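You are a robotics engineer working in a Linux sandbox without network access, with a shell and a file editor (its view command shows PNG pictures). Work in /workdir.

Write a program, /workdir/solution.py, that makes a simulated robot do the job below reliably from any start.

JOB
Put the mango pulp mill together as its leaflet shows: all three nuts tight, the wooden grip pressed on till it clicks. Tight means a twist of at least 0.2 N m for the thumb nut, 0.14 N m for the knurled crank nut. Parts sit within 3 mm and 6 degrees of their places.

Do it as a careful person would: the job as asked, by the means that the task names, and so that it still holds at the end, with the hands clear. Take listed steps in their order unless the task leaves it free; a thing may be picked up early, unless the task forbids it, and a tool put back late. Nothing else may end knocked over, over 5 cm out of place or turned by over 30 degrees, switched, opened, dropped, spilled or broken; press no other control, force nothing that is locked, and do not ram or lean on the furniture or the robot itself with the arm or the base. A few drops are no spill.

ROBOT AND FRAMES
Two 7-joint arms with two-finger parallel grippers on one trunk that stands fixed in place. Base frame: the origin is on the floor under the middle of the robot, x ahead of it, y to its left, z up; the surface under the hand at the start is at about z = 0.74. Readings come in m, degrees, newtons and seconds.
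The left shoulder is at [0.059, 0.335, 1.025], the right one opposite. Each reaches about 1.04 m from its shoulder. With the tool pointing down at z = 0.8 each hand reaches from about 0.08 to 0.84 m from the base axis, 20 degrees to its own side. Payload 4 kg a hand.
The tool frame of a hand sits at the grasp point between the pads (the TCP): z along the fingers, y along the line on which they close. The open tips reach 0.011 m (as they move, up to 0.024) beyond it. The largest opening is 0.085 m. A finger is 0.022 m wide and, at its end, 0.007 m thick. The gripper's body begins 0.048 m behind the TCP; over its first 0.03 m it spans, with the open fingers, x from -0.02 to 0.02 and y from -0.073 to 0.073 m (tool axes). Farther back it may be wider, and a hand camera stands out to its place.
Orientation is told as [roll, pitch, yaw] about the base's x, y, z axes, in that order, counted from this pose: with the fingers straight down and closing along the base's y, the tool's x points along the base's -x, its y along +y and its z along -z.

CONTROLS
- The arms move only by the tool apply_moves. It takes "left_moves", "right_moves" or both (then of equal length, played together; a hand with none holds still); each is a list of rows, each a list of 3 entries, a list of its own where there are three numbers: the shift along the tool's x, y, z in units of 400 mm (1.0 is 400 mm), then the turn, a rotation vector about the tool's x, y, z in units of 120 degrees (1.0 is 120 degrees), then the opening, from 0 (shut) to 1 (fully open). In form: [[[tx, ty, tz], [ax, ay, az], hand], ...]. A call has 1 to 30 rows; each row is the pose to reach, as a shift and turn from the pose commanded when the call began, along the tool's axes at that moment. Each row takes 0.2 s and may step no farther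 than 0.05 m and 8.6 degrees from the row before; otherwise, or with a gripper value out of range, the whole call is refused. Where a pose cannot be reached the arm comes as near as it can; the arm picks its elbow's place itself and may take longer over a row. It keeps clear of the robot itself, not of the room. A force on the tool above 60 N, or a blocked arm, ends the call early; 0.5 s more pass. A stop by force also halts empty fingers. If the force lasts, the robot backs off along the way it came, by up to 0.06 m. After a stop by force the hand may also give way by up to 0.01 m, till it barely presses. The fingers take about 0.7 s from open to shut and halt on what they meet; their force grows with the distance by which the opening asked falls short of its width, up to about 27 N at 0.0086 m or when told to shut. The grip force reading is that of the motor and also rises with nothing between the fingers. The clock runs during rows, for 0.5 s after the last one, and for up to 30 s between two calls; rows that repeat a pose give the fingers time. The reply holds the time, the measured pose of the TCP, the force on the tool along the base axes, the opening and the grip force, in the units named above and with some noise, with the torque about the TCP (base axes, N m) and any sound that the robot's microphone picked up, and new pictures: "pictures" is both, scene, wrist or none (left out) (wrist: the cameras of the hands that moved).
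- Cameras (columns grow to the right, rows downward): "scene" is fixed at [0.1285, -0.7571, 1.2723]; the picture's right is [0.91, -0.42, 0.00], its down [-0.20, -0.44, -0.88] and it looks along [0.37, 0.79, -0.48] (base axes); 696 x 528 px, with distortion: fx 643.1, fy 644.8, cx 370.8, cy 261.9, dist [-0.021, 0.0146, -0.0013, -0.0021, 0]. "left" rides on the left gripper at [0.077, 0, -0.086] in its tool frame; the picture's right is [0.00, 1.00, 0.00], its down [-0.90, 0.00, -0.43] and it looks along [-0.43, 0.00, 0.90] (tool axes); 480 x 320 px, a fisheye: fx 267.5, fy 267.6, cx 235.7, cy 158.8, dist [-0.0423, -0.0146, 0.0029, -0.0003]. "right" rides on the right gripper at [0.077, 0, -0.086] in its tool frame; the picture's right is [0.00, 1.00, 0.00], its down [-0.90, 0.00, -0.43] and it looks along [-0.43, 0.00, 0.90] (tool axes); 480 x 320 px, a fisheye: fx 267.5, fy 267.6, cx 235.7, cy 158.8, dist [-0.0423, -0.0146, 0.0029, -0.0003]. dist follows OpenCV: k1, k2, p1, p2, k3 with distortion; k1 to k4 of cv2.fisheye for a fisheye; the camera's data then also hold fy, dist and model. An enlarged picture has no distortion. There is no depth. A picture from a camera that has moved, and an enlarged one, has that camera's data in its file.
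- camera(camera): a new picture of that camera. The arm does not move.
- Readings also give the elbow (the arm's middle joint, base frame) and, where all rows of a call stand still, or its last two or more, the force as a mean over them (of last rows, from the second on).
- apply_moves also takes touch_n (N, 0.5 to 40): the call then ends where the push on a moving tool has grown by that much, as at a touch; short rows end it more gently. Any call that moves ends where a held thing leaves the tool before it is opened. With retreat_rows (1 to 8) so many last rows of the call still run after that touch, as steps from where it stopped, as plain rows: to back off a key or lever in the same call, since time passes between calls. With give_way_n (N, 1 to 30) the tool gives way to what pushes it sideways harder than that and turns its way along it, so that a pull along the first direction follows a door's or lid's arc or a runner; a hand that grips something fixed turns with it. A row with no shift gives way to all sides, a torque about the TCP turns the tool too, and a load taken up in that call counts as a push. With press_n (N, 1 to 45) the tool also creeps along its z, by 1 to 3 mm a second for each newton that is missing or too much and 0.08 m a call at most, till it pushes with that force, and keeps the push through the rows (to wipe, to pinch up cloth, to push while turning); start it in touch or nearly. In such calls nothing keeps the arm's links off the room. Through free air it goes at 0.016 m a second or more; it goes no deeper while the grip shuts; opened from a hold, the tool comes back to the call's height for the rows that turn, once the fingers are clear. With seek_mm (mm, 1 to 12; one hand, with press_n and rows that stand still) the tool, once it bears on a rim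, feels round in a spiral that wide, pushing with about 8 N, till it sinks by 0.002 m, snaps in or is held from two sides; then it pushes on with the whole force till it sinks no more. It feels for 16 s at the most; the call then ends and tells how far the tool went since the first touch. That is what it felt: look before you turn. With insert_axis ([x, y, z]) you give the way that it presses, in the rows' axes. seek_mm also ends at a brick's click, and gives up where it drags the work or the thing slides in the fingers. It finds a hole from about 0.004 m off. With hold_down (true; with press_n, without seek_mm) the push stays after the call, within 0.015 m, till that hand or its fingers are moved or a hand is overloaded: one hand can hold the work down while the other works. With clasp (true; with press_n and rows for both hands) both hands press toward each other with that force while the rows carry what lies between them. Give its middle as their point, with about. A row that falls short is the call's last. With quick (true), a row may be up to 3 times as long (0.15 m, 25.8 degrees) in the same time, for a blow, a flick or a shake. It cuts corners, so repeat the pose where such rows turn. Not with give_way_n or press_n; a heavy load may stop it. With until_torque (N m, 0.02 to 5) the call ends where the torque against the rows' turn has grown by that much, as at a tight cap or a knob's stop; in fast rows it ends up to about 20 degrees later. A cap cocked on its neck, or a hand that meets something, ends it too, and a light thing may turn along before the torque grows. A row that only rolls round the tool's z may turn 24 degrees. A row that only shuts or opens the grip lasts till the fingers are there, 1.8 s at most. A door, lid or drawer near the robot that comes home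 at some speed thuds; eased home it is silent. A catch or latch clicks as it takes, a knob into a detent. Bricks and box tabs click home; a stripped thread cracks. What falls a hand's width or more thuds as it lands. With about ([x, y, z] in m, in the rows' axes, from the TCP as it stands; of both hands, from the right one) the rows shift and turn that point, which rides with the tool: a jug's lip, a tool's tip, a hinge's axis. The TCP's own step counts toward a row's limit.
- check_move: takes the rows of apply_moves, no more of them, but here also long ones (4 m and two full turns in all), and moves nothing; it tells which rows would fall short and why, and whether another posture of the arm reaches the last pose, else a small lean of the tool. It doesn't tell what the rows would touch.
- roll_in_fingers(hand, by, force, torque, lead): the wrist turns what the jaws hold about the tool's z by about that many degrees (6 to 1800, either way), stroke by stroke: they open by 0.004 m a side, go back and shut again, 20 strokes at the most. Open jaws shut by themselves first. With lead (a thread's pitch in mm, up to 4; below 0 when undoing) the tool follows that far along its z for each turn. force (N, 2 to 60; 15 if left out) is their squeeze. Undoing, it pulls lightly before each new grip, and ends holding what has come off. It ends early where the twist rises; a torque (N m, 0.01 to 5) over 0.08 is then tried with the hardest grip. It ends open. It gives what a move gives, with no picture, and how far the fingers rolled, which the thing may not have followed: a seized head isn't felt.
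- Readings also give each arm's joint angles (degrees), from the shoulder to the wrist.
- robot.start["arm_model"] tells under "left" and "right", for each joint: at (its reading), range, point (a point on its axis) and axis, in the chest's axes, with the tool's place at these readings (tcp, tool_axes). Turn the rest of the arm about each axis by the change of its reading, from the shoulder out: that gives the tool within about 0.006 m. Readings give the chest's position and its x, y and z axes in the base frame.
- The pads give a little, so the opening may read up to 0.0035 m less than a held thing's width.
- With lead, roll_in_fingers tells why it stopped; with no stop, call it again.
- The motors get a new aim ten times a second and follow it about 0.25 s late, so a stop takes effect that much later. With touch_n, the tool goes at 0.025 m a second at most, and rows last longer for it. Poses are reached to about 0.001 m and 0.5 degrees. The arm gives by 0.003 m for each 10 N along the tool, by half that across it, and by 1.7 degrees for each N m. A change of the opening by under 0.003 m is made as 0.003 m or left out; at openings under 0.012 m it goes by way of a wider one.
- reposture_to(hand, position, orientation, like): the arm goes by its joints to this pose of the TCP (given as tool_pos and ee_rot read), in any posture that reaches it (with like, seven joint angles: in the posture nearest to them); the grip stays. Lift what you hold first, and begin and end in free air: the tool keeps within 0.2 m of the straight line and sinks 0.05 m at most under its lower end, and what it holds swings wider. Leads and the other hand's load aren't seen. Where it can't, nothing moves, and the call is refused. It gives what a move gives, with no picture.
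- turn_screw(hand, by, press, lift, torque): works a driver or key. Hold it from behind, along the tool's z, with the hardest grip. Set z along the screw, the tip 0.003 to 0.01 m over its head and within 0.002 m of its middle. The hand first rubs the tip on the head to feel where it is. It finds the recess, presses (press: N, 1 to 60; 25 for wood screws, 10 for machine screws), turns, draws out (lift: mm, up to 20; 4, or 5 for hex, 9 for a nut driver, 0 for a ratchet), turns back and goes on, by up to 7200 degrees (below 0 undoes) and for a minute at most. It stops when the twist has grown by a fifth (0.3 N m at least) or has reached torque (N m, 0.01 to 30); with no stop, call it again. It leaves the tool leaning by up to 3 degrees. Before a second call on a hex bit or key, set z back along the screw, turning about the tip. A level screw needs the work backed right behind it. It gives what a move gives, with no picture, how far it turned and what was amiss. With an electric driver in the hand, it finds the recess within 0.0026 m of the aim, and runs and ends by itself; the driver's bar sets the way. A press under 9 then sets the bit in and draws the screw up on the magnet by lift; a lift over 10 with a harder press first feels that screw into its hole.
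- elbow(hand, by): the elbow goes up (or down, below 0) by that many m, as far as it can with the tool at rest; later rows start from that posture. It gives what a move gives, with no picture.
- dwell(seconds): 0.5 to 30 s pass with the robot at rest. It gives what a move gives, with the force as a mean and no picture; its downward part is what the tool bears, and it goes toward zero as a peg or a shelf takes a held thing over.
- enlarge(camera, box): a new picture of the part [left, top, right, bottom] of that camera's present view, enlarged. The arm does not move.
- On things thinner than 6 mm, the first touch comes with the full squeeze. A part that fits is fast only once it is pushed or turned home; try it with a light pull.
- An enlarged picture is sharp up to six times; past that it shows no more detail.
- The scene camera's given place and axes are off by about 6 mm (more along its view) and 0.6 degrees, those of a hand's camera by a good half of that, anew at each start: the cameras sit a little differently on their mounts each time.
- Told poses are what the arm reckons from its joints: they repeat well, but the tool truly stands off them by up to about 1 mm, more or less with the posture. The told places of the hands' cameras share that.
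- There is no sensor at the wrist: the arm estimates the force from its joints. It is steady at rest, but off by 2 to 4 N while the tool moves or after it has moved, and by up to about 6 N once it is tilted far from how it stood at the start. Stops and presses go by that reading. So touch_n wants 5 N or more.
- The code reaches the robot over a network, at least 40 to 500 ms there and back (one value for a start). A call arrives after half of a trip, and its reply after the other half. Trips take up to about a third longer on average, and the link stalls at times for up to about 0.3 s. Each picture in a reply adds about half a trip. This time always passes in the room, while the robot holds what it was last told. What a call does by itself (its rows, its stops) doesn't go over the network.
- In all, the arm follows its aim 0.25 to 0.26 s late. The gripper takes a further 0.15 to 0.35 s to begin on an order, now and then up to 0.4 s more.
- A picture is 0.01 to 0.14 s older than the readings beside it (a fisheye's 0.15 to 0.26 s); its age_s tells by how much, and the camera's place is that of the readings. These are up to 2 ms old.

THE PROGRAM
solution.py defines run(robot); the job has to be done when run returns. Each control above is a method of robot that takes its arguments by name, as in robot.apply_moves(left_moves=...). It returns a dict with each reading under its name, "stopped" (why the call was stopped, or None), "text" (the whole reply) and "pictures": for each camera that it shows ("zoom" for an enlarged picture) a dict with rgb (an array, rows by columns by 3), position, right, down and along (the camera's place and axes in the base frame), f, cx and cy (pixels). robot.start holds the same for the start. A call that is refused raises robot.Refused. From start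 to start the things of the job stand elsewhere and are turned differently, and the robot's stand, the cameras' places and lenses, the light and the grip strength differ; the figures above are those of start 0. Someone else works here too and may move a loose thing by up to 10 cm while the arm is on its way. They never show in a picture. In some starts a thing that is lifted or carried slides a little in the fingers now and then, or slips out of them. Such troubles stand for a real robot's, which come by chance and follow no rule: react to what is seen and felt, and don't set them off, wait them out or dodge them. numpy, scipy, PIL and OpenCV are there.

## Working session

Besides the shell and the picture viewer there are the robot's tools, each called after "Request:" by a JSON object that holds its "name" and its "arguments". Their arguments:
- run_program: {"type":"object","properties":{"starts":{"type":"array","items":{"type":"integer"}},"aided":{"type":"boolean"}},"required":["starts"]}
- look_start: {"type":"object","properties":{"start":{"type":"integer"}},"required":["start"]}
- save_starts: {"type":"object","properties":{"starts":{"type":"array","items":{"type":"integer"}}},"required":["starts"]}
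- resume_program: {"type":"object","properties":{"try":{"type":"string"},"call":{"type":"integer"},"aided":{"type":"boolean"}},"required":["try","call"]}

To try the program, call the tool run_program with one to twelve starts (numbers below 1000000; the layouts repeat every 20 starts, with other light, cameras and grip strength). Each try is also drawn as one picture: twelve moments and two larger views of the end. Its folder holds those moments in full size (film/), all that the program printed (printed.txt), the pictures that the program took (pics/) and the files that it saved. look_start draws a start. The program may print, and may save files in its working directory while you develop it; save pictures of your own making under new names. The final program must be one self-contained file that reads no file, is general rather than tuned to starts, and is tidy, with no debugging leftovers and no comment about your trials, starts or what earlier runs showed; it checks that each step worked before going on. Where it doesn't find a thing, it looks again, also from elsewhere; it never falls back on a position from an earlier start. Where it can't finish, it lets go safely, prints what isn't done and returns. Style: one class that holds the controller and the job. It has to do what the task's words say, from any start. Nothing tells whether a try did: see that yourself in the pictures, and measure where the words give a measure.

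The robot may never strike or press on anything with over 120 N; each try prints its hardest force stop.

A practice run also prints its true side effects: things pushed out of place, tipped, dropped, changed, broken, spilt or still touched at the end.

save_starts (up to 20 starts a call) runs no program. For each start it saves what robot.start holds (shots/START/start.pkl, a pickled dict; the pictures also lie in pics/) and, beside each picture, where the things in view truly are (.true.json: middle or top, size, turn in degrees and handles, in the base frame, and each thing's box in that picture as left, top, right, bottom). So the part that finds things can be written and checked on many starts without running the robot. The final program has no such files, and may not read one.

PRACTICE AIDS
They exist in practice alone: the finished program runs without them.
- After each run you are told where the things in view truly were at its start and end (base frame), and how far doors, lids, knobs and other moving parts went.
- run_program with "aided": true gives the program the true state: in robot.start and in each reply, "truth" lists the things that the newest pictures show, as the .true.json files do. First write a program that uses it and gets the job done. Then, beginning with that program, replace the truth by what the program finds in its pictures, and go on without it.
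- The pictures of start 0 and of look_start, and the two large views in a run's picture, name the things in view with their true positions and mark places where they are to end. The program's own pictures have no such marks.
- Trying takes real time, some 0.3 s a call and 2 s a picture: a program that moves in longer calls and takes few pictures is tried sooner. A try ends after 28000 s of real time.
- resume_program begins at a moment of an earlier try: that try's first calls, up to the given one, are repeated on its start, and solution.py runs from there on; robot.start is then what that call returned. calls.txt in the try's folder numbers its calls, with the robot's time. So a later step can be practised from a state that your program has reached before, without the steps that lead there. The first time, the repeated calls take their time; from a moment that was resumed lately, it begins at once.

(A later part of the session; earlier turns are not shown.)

```bash
cd /workdir; cut -c1-230 runs/007_start0/log.txt | head -170
```

```text
  #1 t2 r apply  (399.5 -290.2 1090.0 | -0.0 -0.2 -9.9) F [-1.5, 0.0, 0.4] Mz 0.11 w 85.1 j7 146 right joints allow a turn about the tool's z of: [330.0, -80.0]
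  #3 t4 l apply  (509.2 187.4 1090.8 | 0.0 0.0 0.0) F [0.1, -0.4, 0.2] Mz 0.0 w 85.1 j7 149 left joints allow a turn about the tool's z of: [60.0, -350.0]
  #4 t6 l apply  (400.5 289.6 1089.3 | -0.1 0.3 9.7) F [-0.2, -1.2, 0.4] Mz 0.12 w 85.1 j7 159 left joints allow a turn about the tool's z of: [20.0, -330.0]
  #6 t9 l apply  (421.0 60.3 1088.9 | 0.1 -0.3 10.3) F [-0.4, -0.3, 0.7] Mz 0.11 w 85.1 j7 119 left joints allow a turn about the tool's z of: [90.0, -320.0]
  FIT1 stand (505.6 -12.8 739.1 | 0.0 0.0 172.7) d [0.96, -0.08, -0.91] sup 0.76 n 780
  #9 t17 l apply  (400.1 290.1 1090.4 | 0.1 -0.1 10.1) F [-0.2, -0.4, 0.6] Mz 0.26 w 85.1 j7 159 left joints allow a turn about the tool's z of: [20.0, -330.0]
  FIT2 cup (417.6 247.9 744.1 | 0.0 0.0 0.0) d [-0.04, 0.18, 0.13] sup 0.81 n 250
  #12 t20 l apply  (417.8 247.6 999.6 | 0.3 0.2 29.8) F [-0.9, -0.4, 0.2] Mz 0.02 w 82.5 j7 128 left joints allow a turn about the tool's z of: [110.0, -320.0]
  #13 t22 l apply  (417.7 247.2 842.5 | -0.3 -0.1 30.3) F [0.6, 1.0, 1.4] Mz 0.16 w 82.5 j7 115 left joints allow a turn about the tool's z of: [110.0, -360.0]
  FIT3 cup (416.9 248.8 743.6 | 0.0 0.0 0.0) d [0.06, 0.17, -0.49] sup 0.86 n 242
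  #15 t24 l apply  (417.0 248.4 826.1 | -0.3 -0.1 29.8) F [0.4, 0.4, 1.0] Mz 0.17 w 82.5 j7 114 left joints allow a turn about the tool's z of: [100.0, -360.0]
  #16 t26 l apply {'touch_n': 10} (416.7 248.8 812.2 | 0.1 0.2 29.8) F [0.5, 0.0, 1.0] Mz 0.22 w 82.5 j7 113 left joints allow a turn about the tool's z of: [100.0, -360.0]
  #17 t28 l apply  (416.6 248.9 812.5 | 0.1 0.2 29.8) F [0.3, 0.4, 1.0] Mz 0.23 w 57.6 j7 113 left joints allow a turn about the tool's z of: [100.0, -360.0]
HELD cup (-0.5 -0.4 68.9 | -0.0 -0.2 29.8)
  #18 t30 l apply  (417.4 248.9 851.4 | 0.1 0.1 30.3) F [-1.0, -0.1, -0.9] Mz 0.18 w 57.6 j7 116 left joints allow a turn about the tool's z of: [110.0, -360.0]
  FIT4 cup (417.9 248.8 782.5 | 0.0 -0.1 0.5) d [0.0, 0.0, 0.0] sup 0.45 n 226
INHAND (-0.5 -0.4 68.9 | -0.0 -0.2 29.8)
  #20 t32 l apply  (417.0 248.9 1022.9 | 0.2 0.1 30.2) F [-0.7, 0.2, -0.3] Mz -0.02 w 57.6 j7 128 left joints allow a turn about the tool's z of: [50.0, -310.0]
  #21 t34 l apply  (505.3 -13.0 1023.1 | 0.2 -0.1 37.7) F [-0.1, -0.5, 0.1] Mz 0.14 w 57.6 j7 92 left joints allow a turn about the tool's z of: [100.0, -300.0]
  #22 t37 l apply  (505.4 -13.1 931.6 | 0.0 0.4 37.7) F [-0.4, -0.1, 1.0] Mz 0.15 w 57.6 j7 90 left joints allow a turn about the tool's z of: [100.0, -310.0]
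  FIT5 stand (505.4 -12.8 739.6 | 0.0 0.0 172.3) d [-0.29, -0.85, 0.53] sup 0.83 n 523
  FIT6 cup (505.6 -13.4 862.7 | -0.2 0.1 7.9) d [-0.0, 0.0, 0.0] sup 0.50 n 226
INHAND (-0.5 -0.4 68.9 | -0.0 -0.2 29.8)
GOAL (505.1 -12.7 822.5 | 0.1 0.2 37.7)
  #25 t40 l apply  (504.7 -12.6 834.7 | 0.0 0.4 37.7) F [1.0, -0.3, 0.2] Mz 0.21 w 57.6 j7 87 left joints allow a turn about the tool's z of: [110.0, -320.0]
  #26 t44 l apply {'touch_n': 7} (505.7 -13.0 825.4 | -0.3 -0.1 37.7) F [-0.1, 0.8, 3.0] Mz 0.06 w 57.6 j7 86 left joints allow a turn about the tool's z of: [110.0, -320.0] stopped in row 12 (left hand): the force on the tool cha
END [0.62, -0.29, 2.92]
  #28 t45 l apply  (505.6 -12.8 825.7 | 0.0 0.2 37.7) F [-1.0, 1.5, 1.8] Mz 0.07 w 62.5 j7 86 left joints allow a turn about the tool's z of: [110.0, -320.0]
  #29 t49 l apply  (505.2 -13.3 955.7 | 0.2 0.2 37.7) F [-0.9, 0.3, 0.4] Mz 0.06 w 62.7 j7 90 left joints allow a turn about the tool's z of: [100.0, -310.0]
  FIT7 cup (505.2 -12.6 754.1 | -0.2 0.2 172.3) d [0.06, 0.13, 0.51] sup 0.90 n 248
SEAT cup (0.2 -0.1 14.5 | -0.2 0.2 -0.0)
  TRUE pulp mill stand [0.506, -0.012, 0.832] yaw -7.0 tilt 0 [0.74, 0.924]
  TRUE pulp cup [0.505, -0.013, 0.783] yaw -82.0 tilt 0 [0.754, 0.812]
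  TRUE mill hopper [0.572, 0.374, 0.779] yaw -90.0 tilt 0 [0.744, 0.814]
  TRUE sieve disc [0.427, 0.374, 0.752] yaw -90.0 tilt 0 [0.744, 0.761]
  TRUE mill paddle [0.547, 0.241, 0.787] yaw -90.0 tilt 0 [0.744, 0.83]
  TRUE shaft sleeve [0.51, -0.181, 0.755] yaw -92.0 tilt 0 [0.744, 0.767]
  TRUE mill bridge [0.582, -0.269, 0.772] yaw -92.0 tilt 0 [0.768, 0.776]
  TRUE mill crank [0.507, -0.28, 0.759] yaw -92.0 tilt 0 [0.744, 0.774]
  TRUE thumb nut [0.39, -0.182, 0.753] yaw -92.0 tilt 0 [0.744, 0.762]
  TRUE thumb nut [0.388, -0.252, 0.753] yaw -92.0 tilt 0 [0.744, 0.762]
  TRUE knurled crank nut [0.385, -0.332, 0.752] yaw -92.0 tilt 0 [0.744, 0.761]
  TRUE crank grip [0.444, -0.349, 0.761] yaw -92.0 tilt 0 [0.744, 0.778]
  TRUE pulp mill leaflet [0.791, -0.051, 0.873] yaw -83.0 tilt 0 [0.74, 1.005]
  TRUE mill crank tray [0.482, -0.265, 0.754] yaw -92.0 tilt 0 [0.74, 0.768]
  TRUE mill bowl tray [0.502, 0.319, 0.747] yaw -90.0 tilt 0 [0.74, 0.754]
  #31 t51 l apply  (504.5 -13.8 1090.2 | 0.1 0.2 37.7) F [-0.4, -0.6, 0.2] Mz 0.13 w 62.7 j7 94 left joints allow a turn about the tool's z of: [90.0, -290.0]
  #32 t54 l apply  (399.8 289.7 1090.1 | -0.1 -0.1 10.3) F [-1.2, -0.6, 0.3] Mz 0.07 w 62.7 j7 159 left joints allow a turn about the tool's z of: [20.0, -330.0]
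  FIT8 hopper (571.9 372.6 744.3 | 0.0 0.0 0.0) d [-0.51, -0.29, 0.32] sup 0.70 n 390
  #35 t57 l apply  (600.6 323.4 999.8 | 10.2 0.1 29.8) F [0.3, -0.1, 0.4] Mz 0.09 w 26.8 j7 133 left joints allow a turn about the tool's z of: [50.0, -350.0]
  #36 t59 l apply  (600.2 324.8 859.6 | 9.9 -0.1 29.8) F [-0.4, 0.1, 0.9] Mz 0.21 w 26.8 j7 128 left joints allow a turn about the tool's z of: [60.0, -360.0]
  FIT9 hopper (572.4 373.3 743.9 | 0.0 0.0 0.0) d [0.08, 0.25, -0.39] sup 0.71 n 375
  #38 t62 l apply  (600.3 324.6 843.5 | 9.9 0.0 29.8) F [-0.5, -0.4, 1.4] Mz 0.08 w 26.8 j7 127 left joints allow a turn about the tool's z of: [60.0, -360.0]
  #39 t63 l apply {'touch_n': 10} (600.8 324.4 819.4 | 9.9 0.0 30.3) F [0.5, -0.2, 0.1] Mz 0.13 w 26.8 j7 126 left joints allow a turn about the tool's z of: [60.0, -360.0]
  #40 t64 l apply  (600.8 324.5 821.1 | 10.2 -0.5 29.8) F [0.7, -0.6, 0.6] Mz 0.09 w 26.8 j7 126 left joints allow a turn about the tool's z of: [60.0, -360.0]
  #41 t66 l apply  (600.3 325.2 820.5 | 10.0 0.4 30.3) F [0.6, -0.4, 1.4] Mz 0.11 w 26.8 j7 126 left joints allow a turn about the tool's z of: [60.0, -360.0]
  #42 t67 l apply  (600.5 324.6 820.5 | 10.2 0.0 29.8) F [-0.2, -0.2, 0.4] Mz 0.02 w 26.8 j7 126 left joints allow a turn about the tool's z of: [60.0, -360.0]
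  #43 t69 l apply  (600.6 324.6 821.0 | 10.4 0.0 29.8) F [-0.5, 0.0, 1.5] Mz 0.03 w 4.4 j7 126 left joints allow a turn about the tool's z of: [60.0, -360.0]
HELD hopper (0.3 41.4 86.0 | 9.0 -5.1 29.4)
  #44 t71 l apply  (600.0 325.1 859.9 | 10.0 -0.1 30.2) F [0.3, -0.6, 0.5] Mz 0.09 w 4.4 j7 127 left joints allow a turn about the tool's z of: [60.0, -360.0]
  FIT10 hopper (571.8 373.2 782.4 | -0.3 -0.3 0.4) d [0.0, 0.0, 0.0] sup 0.14 n 307
INHAND (0.3 41.4 86.0 | 9.0 -5.1 29.4)
  #46 t73 l apply  (599.9 325.7 1040.8 | 9.9 -0.2 30.2) F [-0.6, 0.6, -0.7] Mz 0.29 w 4.4 j7 135 left joints allow a turn about the tool's z of: [50.0, -340.0]
  #47 t77 l apply  (542.0 -33.5 1041.4 | 9.8 0.1 37.2) F [-0.2, 0.6, 0.2] Mz 0.12 w 4.4 j7 106 left hand out of reach, approached as far as the arm can: row 10 (row 10: joint 6 at its end (1 is at the shoulder); short by 0.011 m a
  #48 t79 l apply  (539.8 -56.8 946.7 | 10.3 -0.3 37.7) F [0.3, -0.3, -0.8] Mz 0.15 w 4.4 j7 103 left joints allow a turn about the tool's z of: [80.0, -290.0]
  FIT11 stand (505.7 -12.4 739.9 | 0.0 0.0 172.7) d [0.23, 0.33, 0.3] sup 0.82 n 444
  FIT12 hopper (505.5 -12.3 869.5 | 0.1 -0.3 7.9) d [-0.0, 0.0, 0.0] sup 0.21 n 307
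INHAND (0.3 41.4 86.0 | 9.0 -5.1 29.4)
GOAL (540.3 -56.8 897.0 | 10.4 0.0 37.7)
  #51 t82 l apply  (540.3 -56.7 908.8 | 10.5 0.4 37.7) F [-0.6, -0.3, -0.8] Mz 0.13 w 4.4 j7 103 left joints allow a turn about the tool's z of: [80.0, -290.0]
  #52 t84 l apply  (540.3 -56.9 908.6 | 10.6 -0.1 37.7) F [-0.5, 0.1, -0.8] Mz 0.13 w 4.4 j7 103 left joints allow a turn about the tool's z of: [80.0, -290.0]
  #53 t87 l apply {'touch_n': 7} (539.4 -56.0 896.0 | 10.9 0.0 37.8) F [-3.1, 0.7, 2.0] Mz 0.07 w 4.4 j7 103 left joints allow a turn about the tool's z of: [80.0, -300.0]
END [-0.92, 0.77, -0.98]
  #55 t88 l apply  (540.2 -56.4 895.0 | 10.2 0.2 37.8) F [-0.3, -0.2, 1.3] Mz -0.01 w 20.0 j7 103 left joints allow a turn about the tool's z of: [80.0, -300.0]
  #56 t92 l apply  (539.8 -56.8 985.4 | 10.2 0.2 37.8) F [-0.6, 0.2, 0.7] Mz 0.1 w 20.0 j7 103 left joints allow a turn about the tool's z of: [70.0, -290.0]
  FIT13 hopper (506.4 -12.9 819.1 | -0.0 0.1 172.7) d [0.07, 0.4, -0.87] sup 0.69 n 400
SEAT hopper (-0.8 0.4 79.1 | -0.0 0.1 -0.0)
  TRUE pulp mill stand [0.506, -0.012, 0.832] yaw -7.0 tilt 0 [0.74, 0.924]
  TRUE pulp cup [0.505, -0.013, 0.783] yaw -82.0 tilt 0 [0.754, 0.812]
  TRUE mill hopper [0.507, -0.013, 0.854] yaw -83.0 tilt 0 [0.819, 0.889]
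  TRUE sieve disc [0.427, 0.374, 0.752] yaw -90.0 tilt 0 [0.744, 0.761]
  TRUE mill paddle [0.547, 0.241, 0.787] yaw -90.0 tilt 0 [0.744, 0.83]
  TRUE shaft sleeve [0.51, -0.181, 0.755] yaw -92.0 tilt 0 [0.744, 0.767]
  TRUE mill bridge [0.582, -0.269, 0.772] yaw -92.0 tilt 0 [0.768, 0.776]
  TRUE mill crank [0.507, -0.28, 0.759] yaw -92.0 tilt 0 [0.744, 0.774]
  TRUE thumb nut [0.39, -0.182, 0.753] yaw -92.0 tilt 0 [0.744, 0.762]
  TRUE thumb nut [0.388, -0.252, 0.753] yaw -92.0 tilt 0 [0.744, 0.762]
  TRUE knurled crank nut [0.385, -0.332, 0.752] yaw -92.0 tilt 0 [0.744, 0.761]
  TRUE crank grip [0.444, -0.349, 0.761] yaw -92.0 tilt 0 [0.744, 0.778]
  TRUE pulp mill leaflet [0.791, -0.051, 0.873] yaw -83.0 tilt 0 [0.74, 1.005]
  TRUE mill crank tray [0.482, -0.265, 0.754] yaw -92.0 tilt 0 [0.74, 0.768]
  TRUE mill bowl tray [0.502, 0.319, 0.747] yaw -90.0 tilt 0 [0.74, 0.754]
  #58 t93 l apply  (538.5 -56.6 1019.6 | 10.1 0.2 37.8) F [0.3, -0.1, 0.6] Mz -0.04 w 20.0 j7 104 left hand out of reach, approached as far as the arm can: row 3 (row 3: joint 6 at its end (1 is at the shoulder); short by 0.036 m 
  #59 t97 l apply  (401.3 290.8 1089.3 | -0.0 -0.4 9.8) F [-0.3, 0.2, 0.9] Mz 0.21 w 20.0 j7 164 left joints allow a turn about the tool's z of: [10.0, -340.0]
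  FIT14 sieve (427.7 373.0 743.9 | 0.0 0.0 0.0) d [-0.03, 0.18, -0.07] sup 0.84 n 223
  #62 t99 l apply  (427.0 374.0 1000.7 | 0.1 0.0 29.9) F [-0.8, -0.3, 1.1] Mz 0.04 w 44.0 j7 159 left joints allow a turn about the tool's z of: [20.0, -360.0]
  #63 t102 l apply  (427.9 372.5 805.7 | 0.1 0.2 29.9) F [0.6, 1.3, 1.9] Mz 0.09 w 44.0 j7 157 left joints allow a turn about the tool's z of: [80.0, -360.0]
  FIT15 sieve (427.1 373.6 743.8 | 0.0 0.0 0.0) d [0.12, -0.16, -0.09] sup 0.86 n 198
  #65 t104 l apply  (427.1 372.5 791.1 | 0.1 0.2 29.9) F [-0.4, -0.6, 1.4] Mz 0.05 w 44.0 j7 157 left joints allow a turn about the tool's z of: [80.0, -360.0]
  #66 t105 l apply  (427.8 373.7 790.1 | -0.3 -0.1 30.4) F [-0.9, -0.2, 0.8] Mz 0.1 w 44.0 j7 157 left joints allow a turn about the tool's z of: [80.0, -360.0]
  #67 t107 l apply  (426.8 374.0 791.3 | 0.4 -0.3 29.9) F [-0.4, 0.6, -0.2] Mz 0.02 w 44.0 j7 156 left joints allow a turn about the tool's z of: [80.0, -360.0]
  #68 t108 l apply  (427.1 373.5 790.1 | -0.3 -0.1 29.9) F [0.0, 0.2, 0.2] Mz 0.01 w 44.0 j7 157 left joints allow a turn about the tool's z of: [80.0, -360.0]
  #69 t109 l apply {'touch_n': 10} (427.0 373.3 774.2 | 0.1 0.2 29.9) F [-1.0, -0.6, 0.1] Mz 0.13 w 44.0 j7 157 left joints allow a turn about the tool's z of: [80.0, -360.0]
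  #70 t111 l apply  (427.0 373.4 774.4 | 0.1 0.2 29.9) F [-1.0, -0.7, 0.1] Mz 0.12 w 19.6 j7 157 left joints allow a turn about the tool's z of: [80.0, -360.0]
HELD sieve (-0.3 0.1 30.6 | -0.0 -0.2 29.9)
  #71 t113 l apply  (427.4 373.8 814.2 | 0.1 0.2 29.9) F [-1.5, 0.5, 0.0] Mz 0.21 w 19.6 j7 156 left joints allow a turn about the tool's z of: [80.0, -360.0]
  FIT16 sieve (427.5 374.0 783.6 | -0.0 0.0 -0.0) d [-0.0, 0.0, 0.0] sup 0.58 n 154
INHAND (-0.3 0.1 30.6 | -0.0 -0.2 29.9)
  #73 t115 l apply  (426.0 373.7 985.8 | 0.0 0.0 30.4) F [0.4, -0.3, -1.0] Mz 0.09 w 19.6 j7 156 left joints allow a turn about the tool's z of: [20.0, -360.0]
  #74 t118 l apply  (503.6 -12.9 985.8 | -0.1 0.3 37.6) F [-0.5, 0.5, 0.6] Mz 0.26 w 19.6 j7 101 left joints allow a turn about the tool's z of: [90.0, -310.0]
  #75 t120 l apply  (506.3 -12.9 940.5 | 0.3 -0.1 37.6) F [0.1, -0.7, 0.7] Mz 0.01 w 19.6 j7 101 left joints allow a turn about the tool's z of: [100.0, -310.0]
  FIT17 stand (505.6 -12.9 740.5 | 0.0 0.0 172.6) d [-0.08, -0.45, 0.62] sup 0.83 n 252
  FIT18 sieve (506.4 -12.5 909.9 | 0.3 -0.2 7.7) d [-0.0, -0.0, -0.0] sup 0.62 n 154
INHAND (-0.3 0.1 30.6 | -0.0 -0.2 29.9)
GOAL (505.5 -13.1 881.6 | 0.1 0.2 37.7)
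  #78 t124 l apply  (505.4 -12.9 894.0 | 0.1 0.4 37.6) F [-0.3, -0.6, 0.8] Mz -0.09 w 19.6 j7 101 left joints allow a turn about the tool's z of: [100.0, -320.0]
  #79 t127 l apply {'touch_n': 7} (505.7 -12.8 880.5 | 0.1 0.3 37.6) F [-0.1, 0.7, 1.9] Mz -0.01 w 19.6 j7 101 left joints allow a turn about the tool's z of: [110.0, -320.0]
END [0.18, 0.31, -1.09]
  #80 t128 l apply  (505.3 -12.9 879.5 | 0.1 0.3 37.6) F [-0.6, 0.4, 1.0] Mz -0.01 w 31.9 j7 101 left joints allow a turn about the tool's z of: [110.0, -320.0]
  #81 t131 l apply  (505.3 -13.4 969.9 | 0.1 0.3 37.6) F [-0.6, -0.2, 0.8] Mz 0.13 w 31.9 j7 101 left joints allow a turn about the tool's z of: [100.0, -310.0]
  FIT19 sieve (505.3 -12.9 850.0 | -0.1 0.2 172.6) d [0.34, 0.24, -1.04] sup 0.79 n 202
SEAT sieve (0.3 -0.0 109.5 | -0.1 0.2 -0.0)
  TRUE pulp mill stand [0.506, -0.012, 0.832] yaw -7.0 tilt 0 [0.74, 0.924]
  TRUE pulp cup [0.505, -0.013, 0.783] yaw -82.0 tilt 0 [0.754, 0.812]
  TRUE mill hopper [0.506, -0.013, 0.854] yaw -83.0 tilt 0 [0.819, 0.889]
  TRUE sieve disc [0.506, -0.013, 0.858] yaw -82.0 tilt 0 [0.85, 0.867]
  TRUE mill paddle [0.547, 0.241, 0.787] yaw -90.0 tilt 0 [0.744, 0.83]
  TRUE shaft sleeve [0.51, -0.181, 0.755] yaw -92.0 tilt 0 [0.744, 0.767]
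  TRUE mill bridge [0.582, -0.269, 0.772] yaw -92.0 tilt 0 [0.768, 0.776]
  TRUE mill crank [0.507, -0.28, 0.759] yaw -92.0 tilt 0 [0.744, 0.774]
  TRUE thumb nut [0.39, -0.182, 0.753] yaw -92.0 tilt 0 [0.744, 0.762]
  TRUE thumb nut [0.388, -0.252, 0.753] yaw -92.0 tilt 0 [0.744, 0.762]
  TRUE knurled crank nut [0.385, -0.332, 0.752] yaw -92.0 tilt 0 [0.744, 0.761]
  TRUE crank grip [0.444, -0.349, 0.761] yaw -92.0 tilt 0 [0.744, 0.778]
  TRUE pulp mill leaflet [0.791, -0.051, 0.873] yaw -83.0 tilt 0 [0.74, 1.005]
  TRUE mill crank tray [0.482, -0.265, 0.754] yaw -92.0 tilt 0 [0.74, 0.768]
  TRUE mill bowl tray [0.502, 0.319, 0.747] yaw -90.0 tilt 0 [0.74, 0.754]
  #83 t133 l apply  (504.2 -12.8 1089.8 | 0.0 0.3 37.5) F [-1.7, -0.3, 1.3] Mz 0.06 w 31.9 j7 102 left joints allow a turn about the tool's z of: [80.0, -300.0]
  #84 t136 l apply  (399.1 289.8 1090.2 | 0.3 -0.1 10.2) F [0.4, -1.3, 0.6] Mz 0.16 w 31.9 j7 162 left joints allow a turn about the tool's z of: [10.0, -340.0]
  FIT20 paddle (548.3 249.7 742.8 | 0.0 0.0 30.0) d [0.55, -0.31, -1.22] sup 0.80 n 476
  #87 t142 l apply  (548.6 249.4 999.6 | -0.2 0.2 29.9) F [-0.4, 0.6, 1.3] Mz 0.11 w 36.1 j7 140 left joints allow a turn about the tool's z of: [40.0, -360.0]
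  #88 t144 l apply  (548.8 249.5 874.4 | 0.2 -0.1 30.4) F [-0.5, -1.1, 1.5] Mz 0.1 w 36.1 j7 138 left joints allow a turn about the tool's z of: [80.0, -360.0]
  FIT21 paddle (546.9 250.2 744.3 | 0.0 0.0 29.7) d [-0.51, -0.26, 1.51] sup 0.80 n 429
  #90 t146 l apply  (546.5 250.9 860.5 | 0.1 -0.2 29.9) F [0.0, -0.9, 0.5] Mz -0.02 w 36.1 j7 138 left joints allow a turn about the tool's z of: [80.0, -360.0]
  #91 t149 l apply {'touch_n': 10} (547.2 249.3 804.8 | -0.1 0.3 29.9) F [-0.2, 1.8, 1.2] Mz -0.03 w 36.1 j7 139 left joints allow a turn about the tool's z of: [80.0, -360.0]
  #92 t151 l apply  (548.0 250.0 806.2 | -0.2 0.2 29.9) F [0.0, 1.4, 1.6] Mz -0.03 w 36.1 j7 139 left joints allow a turn about the tool's z of: [80.0, -360.0]
  #93 t152 l apply  (547.0 250.2 804.9 | 0.1 -0.2 29.9) F [-0.2, 0.9, 1.6] Mz -0.06 w 36.1 j7 138 left joints allow a turn about the tool's z of: [80.0, -360.0]
  #94 t153 l apply  (546.9 250.2 805.0 | 0.1 -0.2 29.9) F [-0.2, 0.8, 1.7] Mz -0.05 w 12.1 j7 138 left joints allow a turn about the tool's z of: [80.0, -360.0]
HELD paddle (0.2 -0.1 60.7 | 0.1 0.2 0.2)
  #95 t156 l apply  (546.2 250.3 844.7 | 0.1 -0.2 29.9) F [-0.1, -0.3, -0.8] Mz -0.06 w 12.1 j7 138 left joints allow a turn about the tool's z of: [80.0, -360.0]
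  FIT22 paddle (546.2 250.3 784.0 | 0.0 0.0 29.7) d [0.0, 0.0, 0.0] sup 0.54 n 312
INHAND (0.2 -0.1 60.7 | 0.1 0.2 0.2)
  #97 t158 l apply  (546.1 250.9 1017.4 | 0.1 -0.2 29.9) F [-0.1, -0.1, -0.9] Mz 0.17 w 12.1 j7 140 left joints allow a turn about the tool's z of: [40.0, -360.0]
  #98 t160 l apply  (507.4 -13.7 1016.8 | -0.1 0.1 52.9) F [-1.0, -0.4, 0.3] Mz 0.1 w 12.1 j7 90 left joints allow a turn about the tool's z of: [100.0, -290.0]
  #99 t162 l apply  (505.2 -12.1 955.2 | 0.0 -0.3 52.9) F [-1.4, -0.4, 0.7] Mz 0.15 w 12.1 j7 89 left joints allow a turn about the tool's z of: [110.0, -300.0]
  FIT23 stand (505.4 -12.5 739.7 | 0.0 0.0 172.6) d [-0.16, 0.38, -0.82] sup 0.85 n 358
  FIT24 paddle (505.4 -12.0 894.5 | -0.1 -0.1 52.7) d [0.0, 0.0, 0.0] sup 0.60 n 312
INHAND (0.2 -0.1 60.7 | 0.1 0.2 0.2)
GOAL (505.4 -12.6 914.4 | 0.1 -0.2 52.8)
  #102 t165 l apply  (505.2 -12.6 934.3 | 0.0 -0.3 52.9) F [-0.7, 0.6, 0.2] Mz 0.06 w 12.1 j7 89 left joints allow a turn about the tool's z of: [120.0, -300.0]
  #103 t169 l apply {'touch_n': 7} (505.6 -12.4 913.9 | 0.5 -0.2 52.9) F [-0.5, 1.2, 3.3] Mz 0.01 w 12.1 j7 89 left joints allow a turn about the tool's z of: [120.0, -300.0]
END [0.2, 0.17, -0.52]
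  #104 t171 l apply  (505.4 -12.5 912.0 | 0.5 -0.2 52.9) F [-0.4, 0.2, 1.8] Mz 0.04 w 27.5 j7 89 left joints allow a turn about the tool's z of: [120.0, -300.0]
  #105 t174 l apply  (505.2 -12.5 982.0 | 0.5 -0.2 52.9) F [-0.4, 0.2, 0.0] Mz 0.06 w 27.5 j7 89 left joints allow a turn about the tool's z of: [110.0, -300.0]
  FIT25 paddle (505.2 -12.2 853.6 | -0.1 -0.2 52.9) d [0.25, 0.01, -0.09] sup 0.80 n 413
SEAT paddle (0.2 -0.3 113.9 | -0.1 -0.2 -119.8)
  TRUE pulp mill stand [0.506, -0.012, 0.832] yaw -7.0 tilt 0 [0.74, 0.924]
  TRUE pulp cup [0.505, -0.013, 0.783] yaw -82.0 tilt 0 [0.754, 0.812]
  TRUE mill hopper [0.506, -0.013, 0.854] yaw -83.0 tilt 0 [0.819, 0.889]
  TRUE sieve disc [0.506, -0.013, 0.858] yaw -82.0 tilt 0 [0.85, 0.867]
```

```bash
cd /workdir; cut -c1-260 runs/014_start0/log.txt | head -150
```

```text
  #275 t828 r apply  (505.4 -10.4 947.0 | -0.3 -0.1 114.2) F [-0.6, 0.0, -1.1] Mz 0.03 w 36.3 j7 -94
  #276 t831 r apply  (504.9 -9.8 996.7 | -0.3 -0.1 114.2) F [-1.1, -0.9, 0.7] Mz 0.02 w 36.3 j7 -95
  FIT32 crank (505.9 -12.1 921.5 | -0.4 9.7 113.0) d [-0.13, -0.47, 0.7] sup 0.96 n 222
  #278 t833 r apply  (505.7 -10.1 1090.0 | 0.2 -0.2 114.1) F [-0.3, -1.7, 1.6] Mz -0.07 w 36.3 j7 -96
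  #279 t838 r apply  (434.7 -199.8 1089.9 | 0.3 -0.2 -85.9) F [-0.3, -3.2, -1.7] Mz -0.05 w 36.3 j7 72
  #280 t842 r apply  (400.4 -289.9 1089.8 | 0.3 0.1 -10.3) F [-1.6, -1.6, 0.2] Mz 0.08 w 36.3 j7 162
  FIT33 crank nut (385.9 -331.8 743.5 | 0.0 0.0 0.0) d [0.37, -0.26, -0.5] sup 0.77 n 93
  #283 t844 r apply  (385.6 -332.3 999.7 | -0.3 0.1 -29.9) F [-1.3, -0.7, 3.9] Mz 0.05 w 42.5 j7 149
  #284 t847 r apply  (386.4 -331.1 805.6 | 0.1 -0.2 -29.7) F [-1.0, -1.3, -0.1] Mz 0.09 w 42.5 j7 143
  FIT34 crank nut (386.0 -332.4 743.0 | 0.0 0.0 0.0) d [0.13, -0.28, -0.5] sup 0.99 n 83
  FIT35 crank nut (385.3 -332.1 744.0 | 0.0 0.0 0.0) d [-0.66, 0.32, 0.0] sup 0.88 n 83
  #287 t849 r apply  (385.8 -332.4 790.8 | 0.1 -0.2 -30.2) F [-1.9, -1.8, -0.2] Mz 0.13 w 42.5 j7 143
  #288 t851 r apply {'touch_n': 10} (385.3 -332.0 771.6 | 0.1 0.3 -30.2) F [-0.3, -0.2, -1.0] Mz 0.28 w 42.5 j7 142
  #289 t852 r apply  (385.4 -332.0 771.6 | 0.1 0.3 -29.7) F [-0.5, -1.5, 1.1] Mz 0.27 w 21.6 j7 142
HELD crank nut (-0.1 -0.1 27.6 | 0.2 -0.2 -29.7)
  #290 t854 r apply  (385.2 -332.0 811.9 | 0.1 0.2 -30.2) F [0.3, -1.1, -0.2] Mz 0.04 w 21.6 j7 143
  FIT36 crank nut (385.6 -332.2 784.3 | -0.1 -0.1 -0.5) d [0.39, -0.08, -0.02] sup 0.60 n 50
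INHAND (-0.5 -0.0 27.6 | 0.2 -0.2 -29.7)
  #292 t857 r apply  (384.2 -330.5 1010.5 | -0.3 0.0 -30.3) F [-1.5, -1.9, -0.2] Mz 0.01 w 21.6 j7 149
  #293 t859 r apply  (506.4 -11.0 1009.7 | 0.3 0.5 -59.6) F [-2.2, 0.1, 0.0] Mz 0.09 w 21.6 j7 80
  #294 t861 r apply  (505.6 -12.0 989.4 | -0.1 0.2 -60.1) F [-2.0, -0.6, 0.0] Mz 0.18 w 21.6 j7 79
  FIT37 crank nut (505.7 -12.3 961.8 | -0.2 0.0 -30.4) d [-0.01, 0.06, -0.01] sup 0.60 n 50
INHAND (-0.5 0.0 27.6 | 0.3 -0.2 -29.7)
  FIT38 ? (505.8 -11.4 940.0 | 0.0 0.0 -7.1) d [0.02, -0.12, 0.0] sup 0.92 n 52
GOAL (505.5 -11.2 967.6 | 0.1 0.3 -60.0)
  #297 t864 r apply  (505.7 -10.9 971.5 | 0.3 0.4 -60.1) F [-1.4, -0.8, 0.8] Mz 0.05 w 21.6 j7 80
  #298 t867 r apply {'touch_n': 7} (505.8 -11.2 962.7 | 0.2 0.4 -60.1) F [-1.1, -0.9, 3.0] Mz 0.15 w 21.6 j7 80 stopped in row 11 (right hand): TOUCH
END [0.25, -0.04, -4.92]
  TRUE knurled crank nut [0.505, -0.011, 0.943] yaw -122.0 tilt 0 [0.935, 0.952]
  #299 t884 r apply {'press_n': 8, 'seek_mm': 3} (505.0 -10.2 962.2 | 0.4 -0.2 -61.3) F [-0.9, -9.6, 7.6] Mz 0.18 w 21.6 j7 78 the right tool went since the first touch: [-0.0006, 0.0008, -0.0005]
END [-0.55, 0.96, -5.42]
  TRUE knurled crank nut [0.505, -0.01, 0.943] yaw -125.0 tilt 1 [0.935, 0.952]
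STATE 299 cnut_on
  #300 t889 l apply  (399.3 290.0 1090.4 | -0.2 0.1 170.0) F [-1.4, -0.6, -0.2] Mz 0.04 w 29.9 j7 4
  #301 t894 l apply  (400.0 289.8 1090.0 | 0.2 0.0 -67.2) F [-0.6, 0.2, 1.0] Mz 0.24 w 29.9 j7 -118
  #302 t897 l apply  (429.2 171.6 1059.7 | -1.0 -75.2 -65.7) F [-1.4, 1.1, 1.7] Mz 0.01 w 29.9 j7 -26
  #303 t899 l apply  (451.1 114.9 948.9 | 0.3 -74.9 -67.3) F [-2.0, 1.4, 3.3] Mz 0.13 w 29.9 j7 -3
JOINTS [-0.2, 41.4, 16.6, 138.6, -99.7, 85.4, -3.0] [0.3389, 0.3369, 1.339]
  #304 t901 l apply  (469.0 73.7 949.0 | 0.3 -74.9 -67.3) F [-1.5, 1.2, 1.9] Mz -0.01 w 29.9 j7 -6
  #305 t903 l apply {'touch_n': 8} (479.1 50.9 948.9 | -1.3 -75.2 -65.3) F [-2.4, 1.7, 1.0] Mz -0.14 w 29.9 j7 -8
  #306 t904 l apply  (479.6 51.4 949.2 | -1.3 -75.2 -65.4) F [-2.6, 1.6, 1.5] Mz -0.14 w 10.8 j7 -8
STATE 308 fork
  #309 t968 r roll_ {'by': 900, 'lead': 1.0, 'torque': 0.22} (505.1 -11.6 959.8 | -0.3 0.2 119.3) F [-1.2, -0.2, -1.0] Mz 0.05 w 32.8 j7 -88 fingers rolled: 900.0 strokes: 6
  TRUE mill paddle [0.508, -0.02, 0.896] yaw -71.0 tilt 0 [0.853, 0.939]
  TRUE mill crank [0.496, 0.013, 0.932] yaw 109.0 tilt 9 [0.912, 0.953]
  TRUE knurled crank nut [0.505, -0.011, 0.941] yaw 64.0 tilt 0 [0.932, 0.949]
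  TRUE mill crank tray [0.482, -0.265, 0.754] yaw -92.0 tilt 0 [0.74, 0.768]
LF [-2.0, 2.1, 1.8] (479.6 51.4 949.1 | -1.3 -75.2 -65.4)
  #311 t1028 r roll_ {'by': 900, 'lead': 1.0, 'torque': 0.22} (504.2 -12.2 959.0 | -1.0 0.2 29.1) F [-0.7, -1.7, -1.3] Mz -0.03 w 33.2 j7 -171 fingers rolled: 810.0 strokes: 6
  TRUE mill paddle [0.507, -0.021, 0.896] yaw -76.0 tilt 0 [0.853, 0.939]
  TRUE mill crank [0.497, 0.012, 0.934] yaw 109.0 tilt 4 [0.916, 0.951]
  TRUE knurled crank nut [0.505, -0.011, 0.939] yaw -16.0 tilt 0 [0.93, 0.947]
  TRUE mill crank tray [0.482, -0.265, 0.754] yaw -92.0 tilt 0 [0.74, 0.768]
LF [-2.1, 2.0, 1.9] (479.6 51.4 949.1 | -1.3 -75.2 -65.4)
  #313 t1092 r roll_ {'by': 900, 'lead': 1.0, 'torque': 0.22} (504.9 -12.7 959.4 | 0.1 1.3 100.4) F [-1.0, -0.6, -0.7] Mz 0.0 w 34.1 j7 -108 fingers rolled: 476.0 strokes: 6 stopped: the twist at the wrist rose to the torque asked for
  TRUE mill paddle [0.506, -0.021, 0.896] yaw -82.0 tilt 1 [0.853, 0.939]
  TRUE mill crank [0.497, 0.012, 0.935] yaw 110.0 tilt 1 [0.919, 0.95]
  TRUE knurled crank nut [0.505, -0.011, 0.937] yaw -172.0 tilt 1 [0.929, 0.946]
  TRUE mill crank tray [0.482, -0.265, 0.754] yaw -92.0 tilt 0 [0.74, 0.768]
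LF [-1.7, 1.8, 2.7] (479.6 51.4 949.1 | -1.3 -75.2 -65.4)
  #315 t1094 l apply  (479.6 51.4 949.1 | -1.3 -75.2 -65.4) F [-1.8, 1.8, 2.7] Mz -0.13 w 29.9 j7 -8
  #316 t1096 l apply  (440.6 143.4 949.1 | 0.6 -74.8 -67.6) F [-2.0, 0.8, 1.8] Mz 0.1 w 29.9 j7 -1
  #317 t1098 l apply  (419.6 189.0 1080.1 | -0.9 -75.0 -66.0) F [-1.9, 0.2, 1.3] Mz 0.02 w 29.9 j7 -30
  #318 t1101 l apply  (401.1 350.6 1089.7 | 0.3 -0.3 -66.8) F [-0.8, 0.5, 1.4] Mz 0.21 w 29.9 j7 -108
  #319 t1102 r apply  (504.9 -12.7 959.4 | 0.1 1.3 100.4) F [0.0, -0.1, 0.7] Mz 0.02 w 34.1 j7 -108
  #320 t1104 r apply  (504.5 -12.9 1009.2 | 0.1 1.3 100.4) F [-0.3, -1.1, 0.1] Mz -0.01 w 34.1 j7 -108
  FIT39 crank nut (505.1 -11.1 928.3 | -1.7 -0.3 -7.1) d [-0.14, -0.07, -0.67] sup 0.99 n 68
SEAT crank nut (-1.0 0.5 188.3 | -1.7 -0.3 0.0)
  TRUE pulp mill stand [0.506, -0.012, 0.832] yaw -7.0 tilt 0 [0.74, 0.924]
  TRUE knurled crank nut [0.505, -0.011, 0.937] yaw -172.0 tilt 1 [0.929, 0.946]
STATE 321 cnut_tight
  #322 t1106 r apply  (504.4 -13.4 1090.0 | 0.1 1.3 100.3) F [-1.2, -1.4, -1.7] Mz 0.05 w 34.1 j7 -109
  #323 t1112 r apply  (437.9 -189.4 1090.4 | 0.2 0.5 -100.5) F [0.3, -0.7, 0.2] Mz -0.01 w 34.1 j7 58
  #324 t1116 r apply  (400.3 -289.7 1090.2 | 0.2 0.2 -10.1) F [-0.1, -0.6, -0.2] Mz -0.13 w 34.1 j7 162
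  FIT40 grip (444.5 -347.9 744.9 | 0.0 0.0 0.0) d [0.03, 0.06, 0.92] sup 0.86 n 115
  #327 t1118 r apply  (444.4 -348.5 1000.0 | -0.4 0.1 -29.8) F [0.4, -2.2, 0.0] Mz -0.09 w 46.9 j7 151
  #328 t1120 r apply  (445.1 -347.2 823.4 | -0.1 -0.2 -30.3) F [-0.4, -1.4, -0.2] Mz 0.11 w 46.9 j7 148
  FIT41 grip (444.1 -348.8 744.6 | 0.0 0.0 0.0) d [0.05, -0.13, -0.35] sup 0.80 n 110
  FIT42 grip (444.2 -348.9 744.0 | 0.0 0.0 0.0) d [0.02, -0.12, 0.0] sup 0.78 n 110
  #331 t1123 r apply  (444.3 -349.0 807.3 | 0.2 -0.1 -29.9) F [-0.8, -1.4, 0.1] Mz 0.06 w 46.9 j7 148
  #332 t1125 r apply {'touch_n': 10} (444.6 -348.5 783.0 | 0.2 -0.1 -29.9) F [0.5, -0.7, 1.2] Mz 0.16 w 46.9 j7 147
  #333 t1126 r apply  (444.1 -349.4 782.7 | -0.2 0.2 -29.9) F [-2.3, -1.0, 0.6] Mz 0.05 w 46.9 j7 147
  #334 t1127 r apply  (444.1 -349.4 782.6 | -0.2 0.2 -29.9) F [-2.3, -0.9, 0.5] Mz 0.05 w 46.9 j7 147
  #335 t1128 r apply  (444.2 -348.9 782.5 | 0.4 -0.2 -30.4) F [-1.9, 1.2, -1.5] Mz 0.02 w 46.9 j7 147
  #336 t1130 r apply  (444.2 -348.8 782.4 | -0.1 -0.3 -29.9) F [-1.9, 0.1, 0.5] Mz 0.0 w 46.9 j7 147
  #337 t1131 r apply  (444.2 -348.6 782.7 | -0.1 0.0 -29.9) F [-1.6, -0.9, 1.1] Mz 0.15 w 26.8 j7 147
HELD grip (-0.1 -0.2 38.7 | -0.1 -0.0 -29.9)
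  #338 t1134 r apply  (444.4 -348.6 822.1 | -0.1 0.0 -29.9) F [-0.9, -0.4, 0.8] Mz 0.0 w 26.8 j7 149
  FIT43 grip (444.7 -348.8 783.4 | -0.0 -0.0 0.0) d [0.33, 0.11, -0.0] sup 0.82 n 87
INHAND (-0.4 0.1 38.7 | -0.1 -0.1 -29.9)
  #340 t1136 r apply  (443.8 -349.1 1030.5 | -0.1 0.0 -29.9) F [0.3, -1.1, -1.1] Mz 0.02 w 26.8 j7 151
  #341 t1141 r apply  (475.7 -66.3 1029.6 | -0.1 -0.1 170.1) F [-1.3, -3.2, -1.0] Mz 0.04 w 26.8 j7 -38
  #342 t1144 r apply  (486.7 33.8 1030.6 | -0.2 0.2 113.2) F [-1.7, -1.3, -1.0] Mz 0.0 w 26.8 j7 -99
  #343 t1146 r apply  (486.2 33.8 1014.0 | -0.1 0.1 113.3) F [-1.7, -0.4, -0.1] Mz 0.07 w 26.8 j7 -98
  FIT44 grip (486.0 34.1 975.3 | 0.0 -0.0 143.2) d [-0.08, 0.04, -0.0] sup 0.81 n 86
INHAND (-0.4 0.1 38.7 | -0.0 -0.1 -29.9)
  FIT45 crank (504.8 -11.3 920.1 | 0.2 -0.3 109.8) d [-0.32, 0.02, 0.13] sup 0.90 n 201
GOAL (488.3 35.3 989.1 | -0.1 0.1 113.1)
  #346 t1149 r apply  (488.1 35.3 992.4 | -0.2 0.1 112.8) F [0.0, -1.1, -0.9] Mz 0.15 w 26.8 j7 -99
  #347 t1154 r apply {'touch_n': 7} (488.6 35.5 968.8 | -0.2 0.1 112.8) F [-0.7, -1.6, 0.8] Mz -0.01 w 26.8 j7 -98
  #348 t1156 r apply {'touch_n': 7} (488.2 35.1 968.8 | -0.2 0.1 113.3) F [-0.5, -1.2, 1.6] Mz 0.02 w 26.8 j7 -98 stopped in row 5 (right hand): TOUCH
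END [-0.05, -0.22, -20.3]
  TRUE mill crank [0.497, 0.012, 0.935] yaw 110.0 tilt 1 [0.919, 0.95]
  TRUE crank grip [0.488, 0.036, 0.947] yaw 51.0 tilt 0 [0.93, 0.964]
  TRUE mill crank tray [0.482, -0.265, 0.754] yaw -92.0 tilt 0 [0.74, 0.768]
STATE 348 grip_on
  #349 t1158 r apply {'press_n': 12} (488.8 36.9 967.3 | -0.5 -0.4 113.4) F [-0.8, 1.3, 12.0] Mz 0.09 w 26.8 j7 -98
END [0.55, 1.58, -21.8]
  TRUE mill hopper [0.506, -0.012, 0.854] yaw -83.0 tilt 0 [0.819, 0.889]
  TRUE sieve disc [0.505, -0.013, 0.858] yaw -84.0 tilt 0 [0.85, 0.867]
  TRUE mill paddle [0.506, -0.02, 0.897] yaw -82.0 tilt 3 [0.853, 0.941]
  TRUE mill crank [0.497, 0.013, 0.934] yaw 109.0 tilt 3 [0.918, 0.951]
  TRUE crank grip [0.488, 0.038, 0.946] yaw 52.0 tilt 0 [0.928, 0.963]
  TRUE mill crank tray [0.482, -0.265, 0.754] yaw -92.0 tilt 0 [0.74, 0.768]
  #351 t1161 r apply {'press_n': 20} (489.4 37.3 949.0 | -0.5 -0.4 113.4) F [-2.7, -0.6, 12.4] Mz 0.04 w 26.0 j7 -97
END [1.15, 1.98, -40.1]
  TRUE mill hopper [0.506, -0.012, 0.854] yaw -83.0 tilt 0 [0.819, 0.889]
  TRUE sieve disc [0.505, -0.013, 0.858] yaw -84.0 tilt 0 [0.85, 0.867]
  TRUE mill paddle [0.506, -0.02, 0.897] yaw -82.0 tilt 3 [0.853, 0.942]
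  TRUE mill crank [0.497, 0.014, 0.934] yaw 109.0 tilt 3 [0.917, 0.951]
  TRUE crank grip [0.488, 0.039, 0.945] yaw 55.0 tilt 2 [0.927, 0.963]
  TRUE mill crank tray [0.482, -0.265, 0.754] yaw -92.0 tilt 0 [0.74, 0.768]
  #353 t1164 r apply {'press_n': 30} (488.9 38.0 923.3 | -0.7 -0.4 113.1) F [-5.3, -3.5, 27.6] Mz -0.13 w 24.0 j7 -97 heard: snap
END [0.65, 2.68, -65.8]
  TRUE mill hopper [0.506, -0.012, 0.854] yaw -83.0 tilt 0 [0.819, 0.889]
  TRUE sieve disc [0.505, -0.013, 0.858] yaw -83.0 tilt 0 [0.85, 0.867]
  TRUE mill paddle [0.506, -0.02, 0.897] yaw -82.0 tilt 3 [0.853, 0.942]
  TRUE mill crank [0.497, 0.014, 0.934] yaw 109.0 tilt 3 [0.917, 0.951]
  TRUE crank grip [0.488, 0.039, 0.944] yaw 57.0 tilt 3 [0.926, 0.963]
  TRUE mill crank tray [0.482, -0.265, 0.754] yaw -92.0 tilt 0 [0.74, 0.768]
  #355 t1167 r apply {'press_n': 45} (489.9 38.3 922.6 | -1.4 -0.6 112.9) F [-9.1, -7.0, 44.2] Mz -0.21 w 24.4 j7 -97
END [1.65, 2.98, -66.5]
  TRUE mill hopper [0.506, -0.012, 0.854] yaw -83.0 tilt 0 [0.819, 0.889]
  TRUE sieve disc [0.506, -0.013, 0.858] yaw -84.0 tilt 0 [0.85, 0.867]
  TRUE mill paddle [0.507, -0.02, 0.897] yaw -82.0 tilt 4 [0.852, 0.942]
  TRUE mill crank [0.497, 0.014, 0.934] yaw 109.0 tilt 4 [0.917, 0.951]
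  TRUE crank grip [0.489, 0.039, 0.944] yaw 57.0 tilt 4 [0.926, 0.963]
  TRUE mill crank tray [0.482, -0.265, 0.754] yaw -92.0 tilt 0 [0.74, 0.768]
  #357 t1170 r apply  (489.7 37.6 923.2 | -1.4 -1.0 112.7) F [-1.9, -1.4, 1.4] Mz 0.12 w 40.5 j7 -97
  #358 t1172 r apply  (489.1 36.9 952.0 | 0.0 -0.2 113.4) F [0.4, -0.7, 1.8] Mz -0.05 w 40.5 j7 -97
  #360 t1174 r dwell {'seconds': 1} (489.1 37.0 952.0 | 0.0 -0.2 113.4) F [0.5, -0.8, 1.7] Mz -0.05 w 40.5 j7 -97
  TRUE pulp mill stand [0.506, -0.012, 0.832] yaw -7.0 tilt 0 [0.74, 0.924]
  TRUE pulp cup [0.506, -0.012, 0.783] yaw -82.0 tilt 0 [0.754, 0.812]
  TRUE mill hopper [0.506, -0.012, 0.854] yaw -83.0 tilt 0 [0.819, 0.889]
  TRUE sieve disc [0.506, -0.013, 0.858] yaw -84.0 tilt 0 [0.85, 0.867]
  TRUE mill paddle [0.507, -0.022, 0.896] yaw -81.0 tilt 1 [0.853, 0.94]
  TRUE shaft sleeve [0.506, -0.012, 0.893] yaw -126.0 tilt 1 [0.881, 0.904]
  TRUE mill bridge [0.506, -0.012, 0.909] yaw 173.0 tilt 0 [0.905, 0.913]
  TRUE mill crank [0.498, 0.011, 0.935] yaw 110.0 tilt 1 [0.919, 0.95]
  TRUE thumb nut [0.426, -0.002, 0.922] yaw -125.0 tilt 0 [0.913, 0.931]
```

```bash
cd /workdir; ls runs/002_start0 runs/003_start0 runs/004_start0 runs/005_start0 | head -120; ls pics | head
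```

```text
runs/002_start0:
calls.txt
film
film.png
leaf0.png
leaf1.png
leaf2.png
leaf3.png
leaf4.png
leaf5.png
leaf6.png
pics
printed.txt
solution.py

runs/003_start0:
bridge_45.pkl
bridge_45.png
bridge_top.pkl
bridge_top.png
calls.txt
crank_45.pkl
crank_45.png
crank_top.pkl
crank_top.png
cup_45.pkl
cup_45.png
cup_top.pkl
cup_top.png
film
film.png
grip_45.pkl
grip_45.png
grip_top.pkl
grip_top.png
hopper_30.pkl
hopper_30.png
hopper_45.pkl
hopper_45.png
hopper_top.pkl
hopper_top.png
knurl_45.pkl
knurl_45.png
knurl_top.pkl
knurl_top.png
nut_45.pkl
nut_45.png
nut_top.pkl
nut_top.png
paddle_30.pkl
paddle_30.png
paddle_30b.pkl
paddle_30b.png
paddle_45.pkl
paddle_45.png
paddle_top.pkl
paddle_top.png
pics
printed.txt
sieve_45.pkl
sieve_45.png
sieve_top.pkl
sieve_top.png
sleeve_45.pkl
sleeve_45.png
sleeve_top.pkl
sleeve_top.png
solution.py
stand_30.pkl
stand_30.png
stand_full.pkl
stand_full.png
stand_top.pkl
stand_top.png

runs/004_start0:
cal_left_0.pkl
cal_left_0.png
cal_left_1.pkl
cal_left_1.png
cal_left_10.pkl
cal_left_10.png
cal_left_11.pkl
cal_left_11.png
cal_left_12.pkl
cal_left_12.png
cal_left_13.pkl
cal_left_13.png
cal_left_2.pkl
cal_left_2.png
cal_left_3.pkl
cal_left_3.png
cal_left_4.pkl
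cal_left_4.png
cal_left_5.pkl
cal_left_5.png
cal_left_6.pkl
cal_left_6.png
cal_left_7.pkl
cal_left_7.png
cal_left_8.pkl
cal_left_8.png
cal_left_9.pkl
cal_left_9.png
cal_right_0.pkl
cal_right_0.png
cal_right_1.pkl
cal_right_1.png
cal_right_10.pkl
cal_right_10.png
cal_right_11.pkl
cal_right_11.png
cal_right_12.pkl
cal_right_12.png
cal_right_13.pkl
cal_right_13.png
cal_right_2.pkl
cal_right_2.png
cal_right_3.pkl
cal_right_3.png
```

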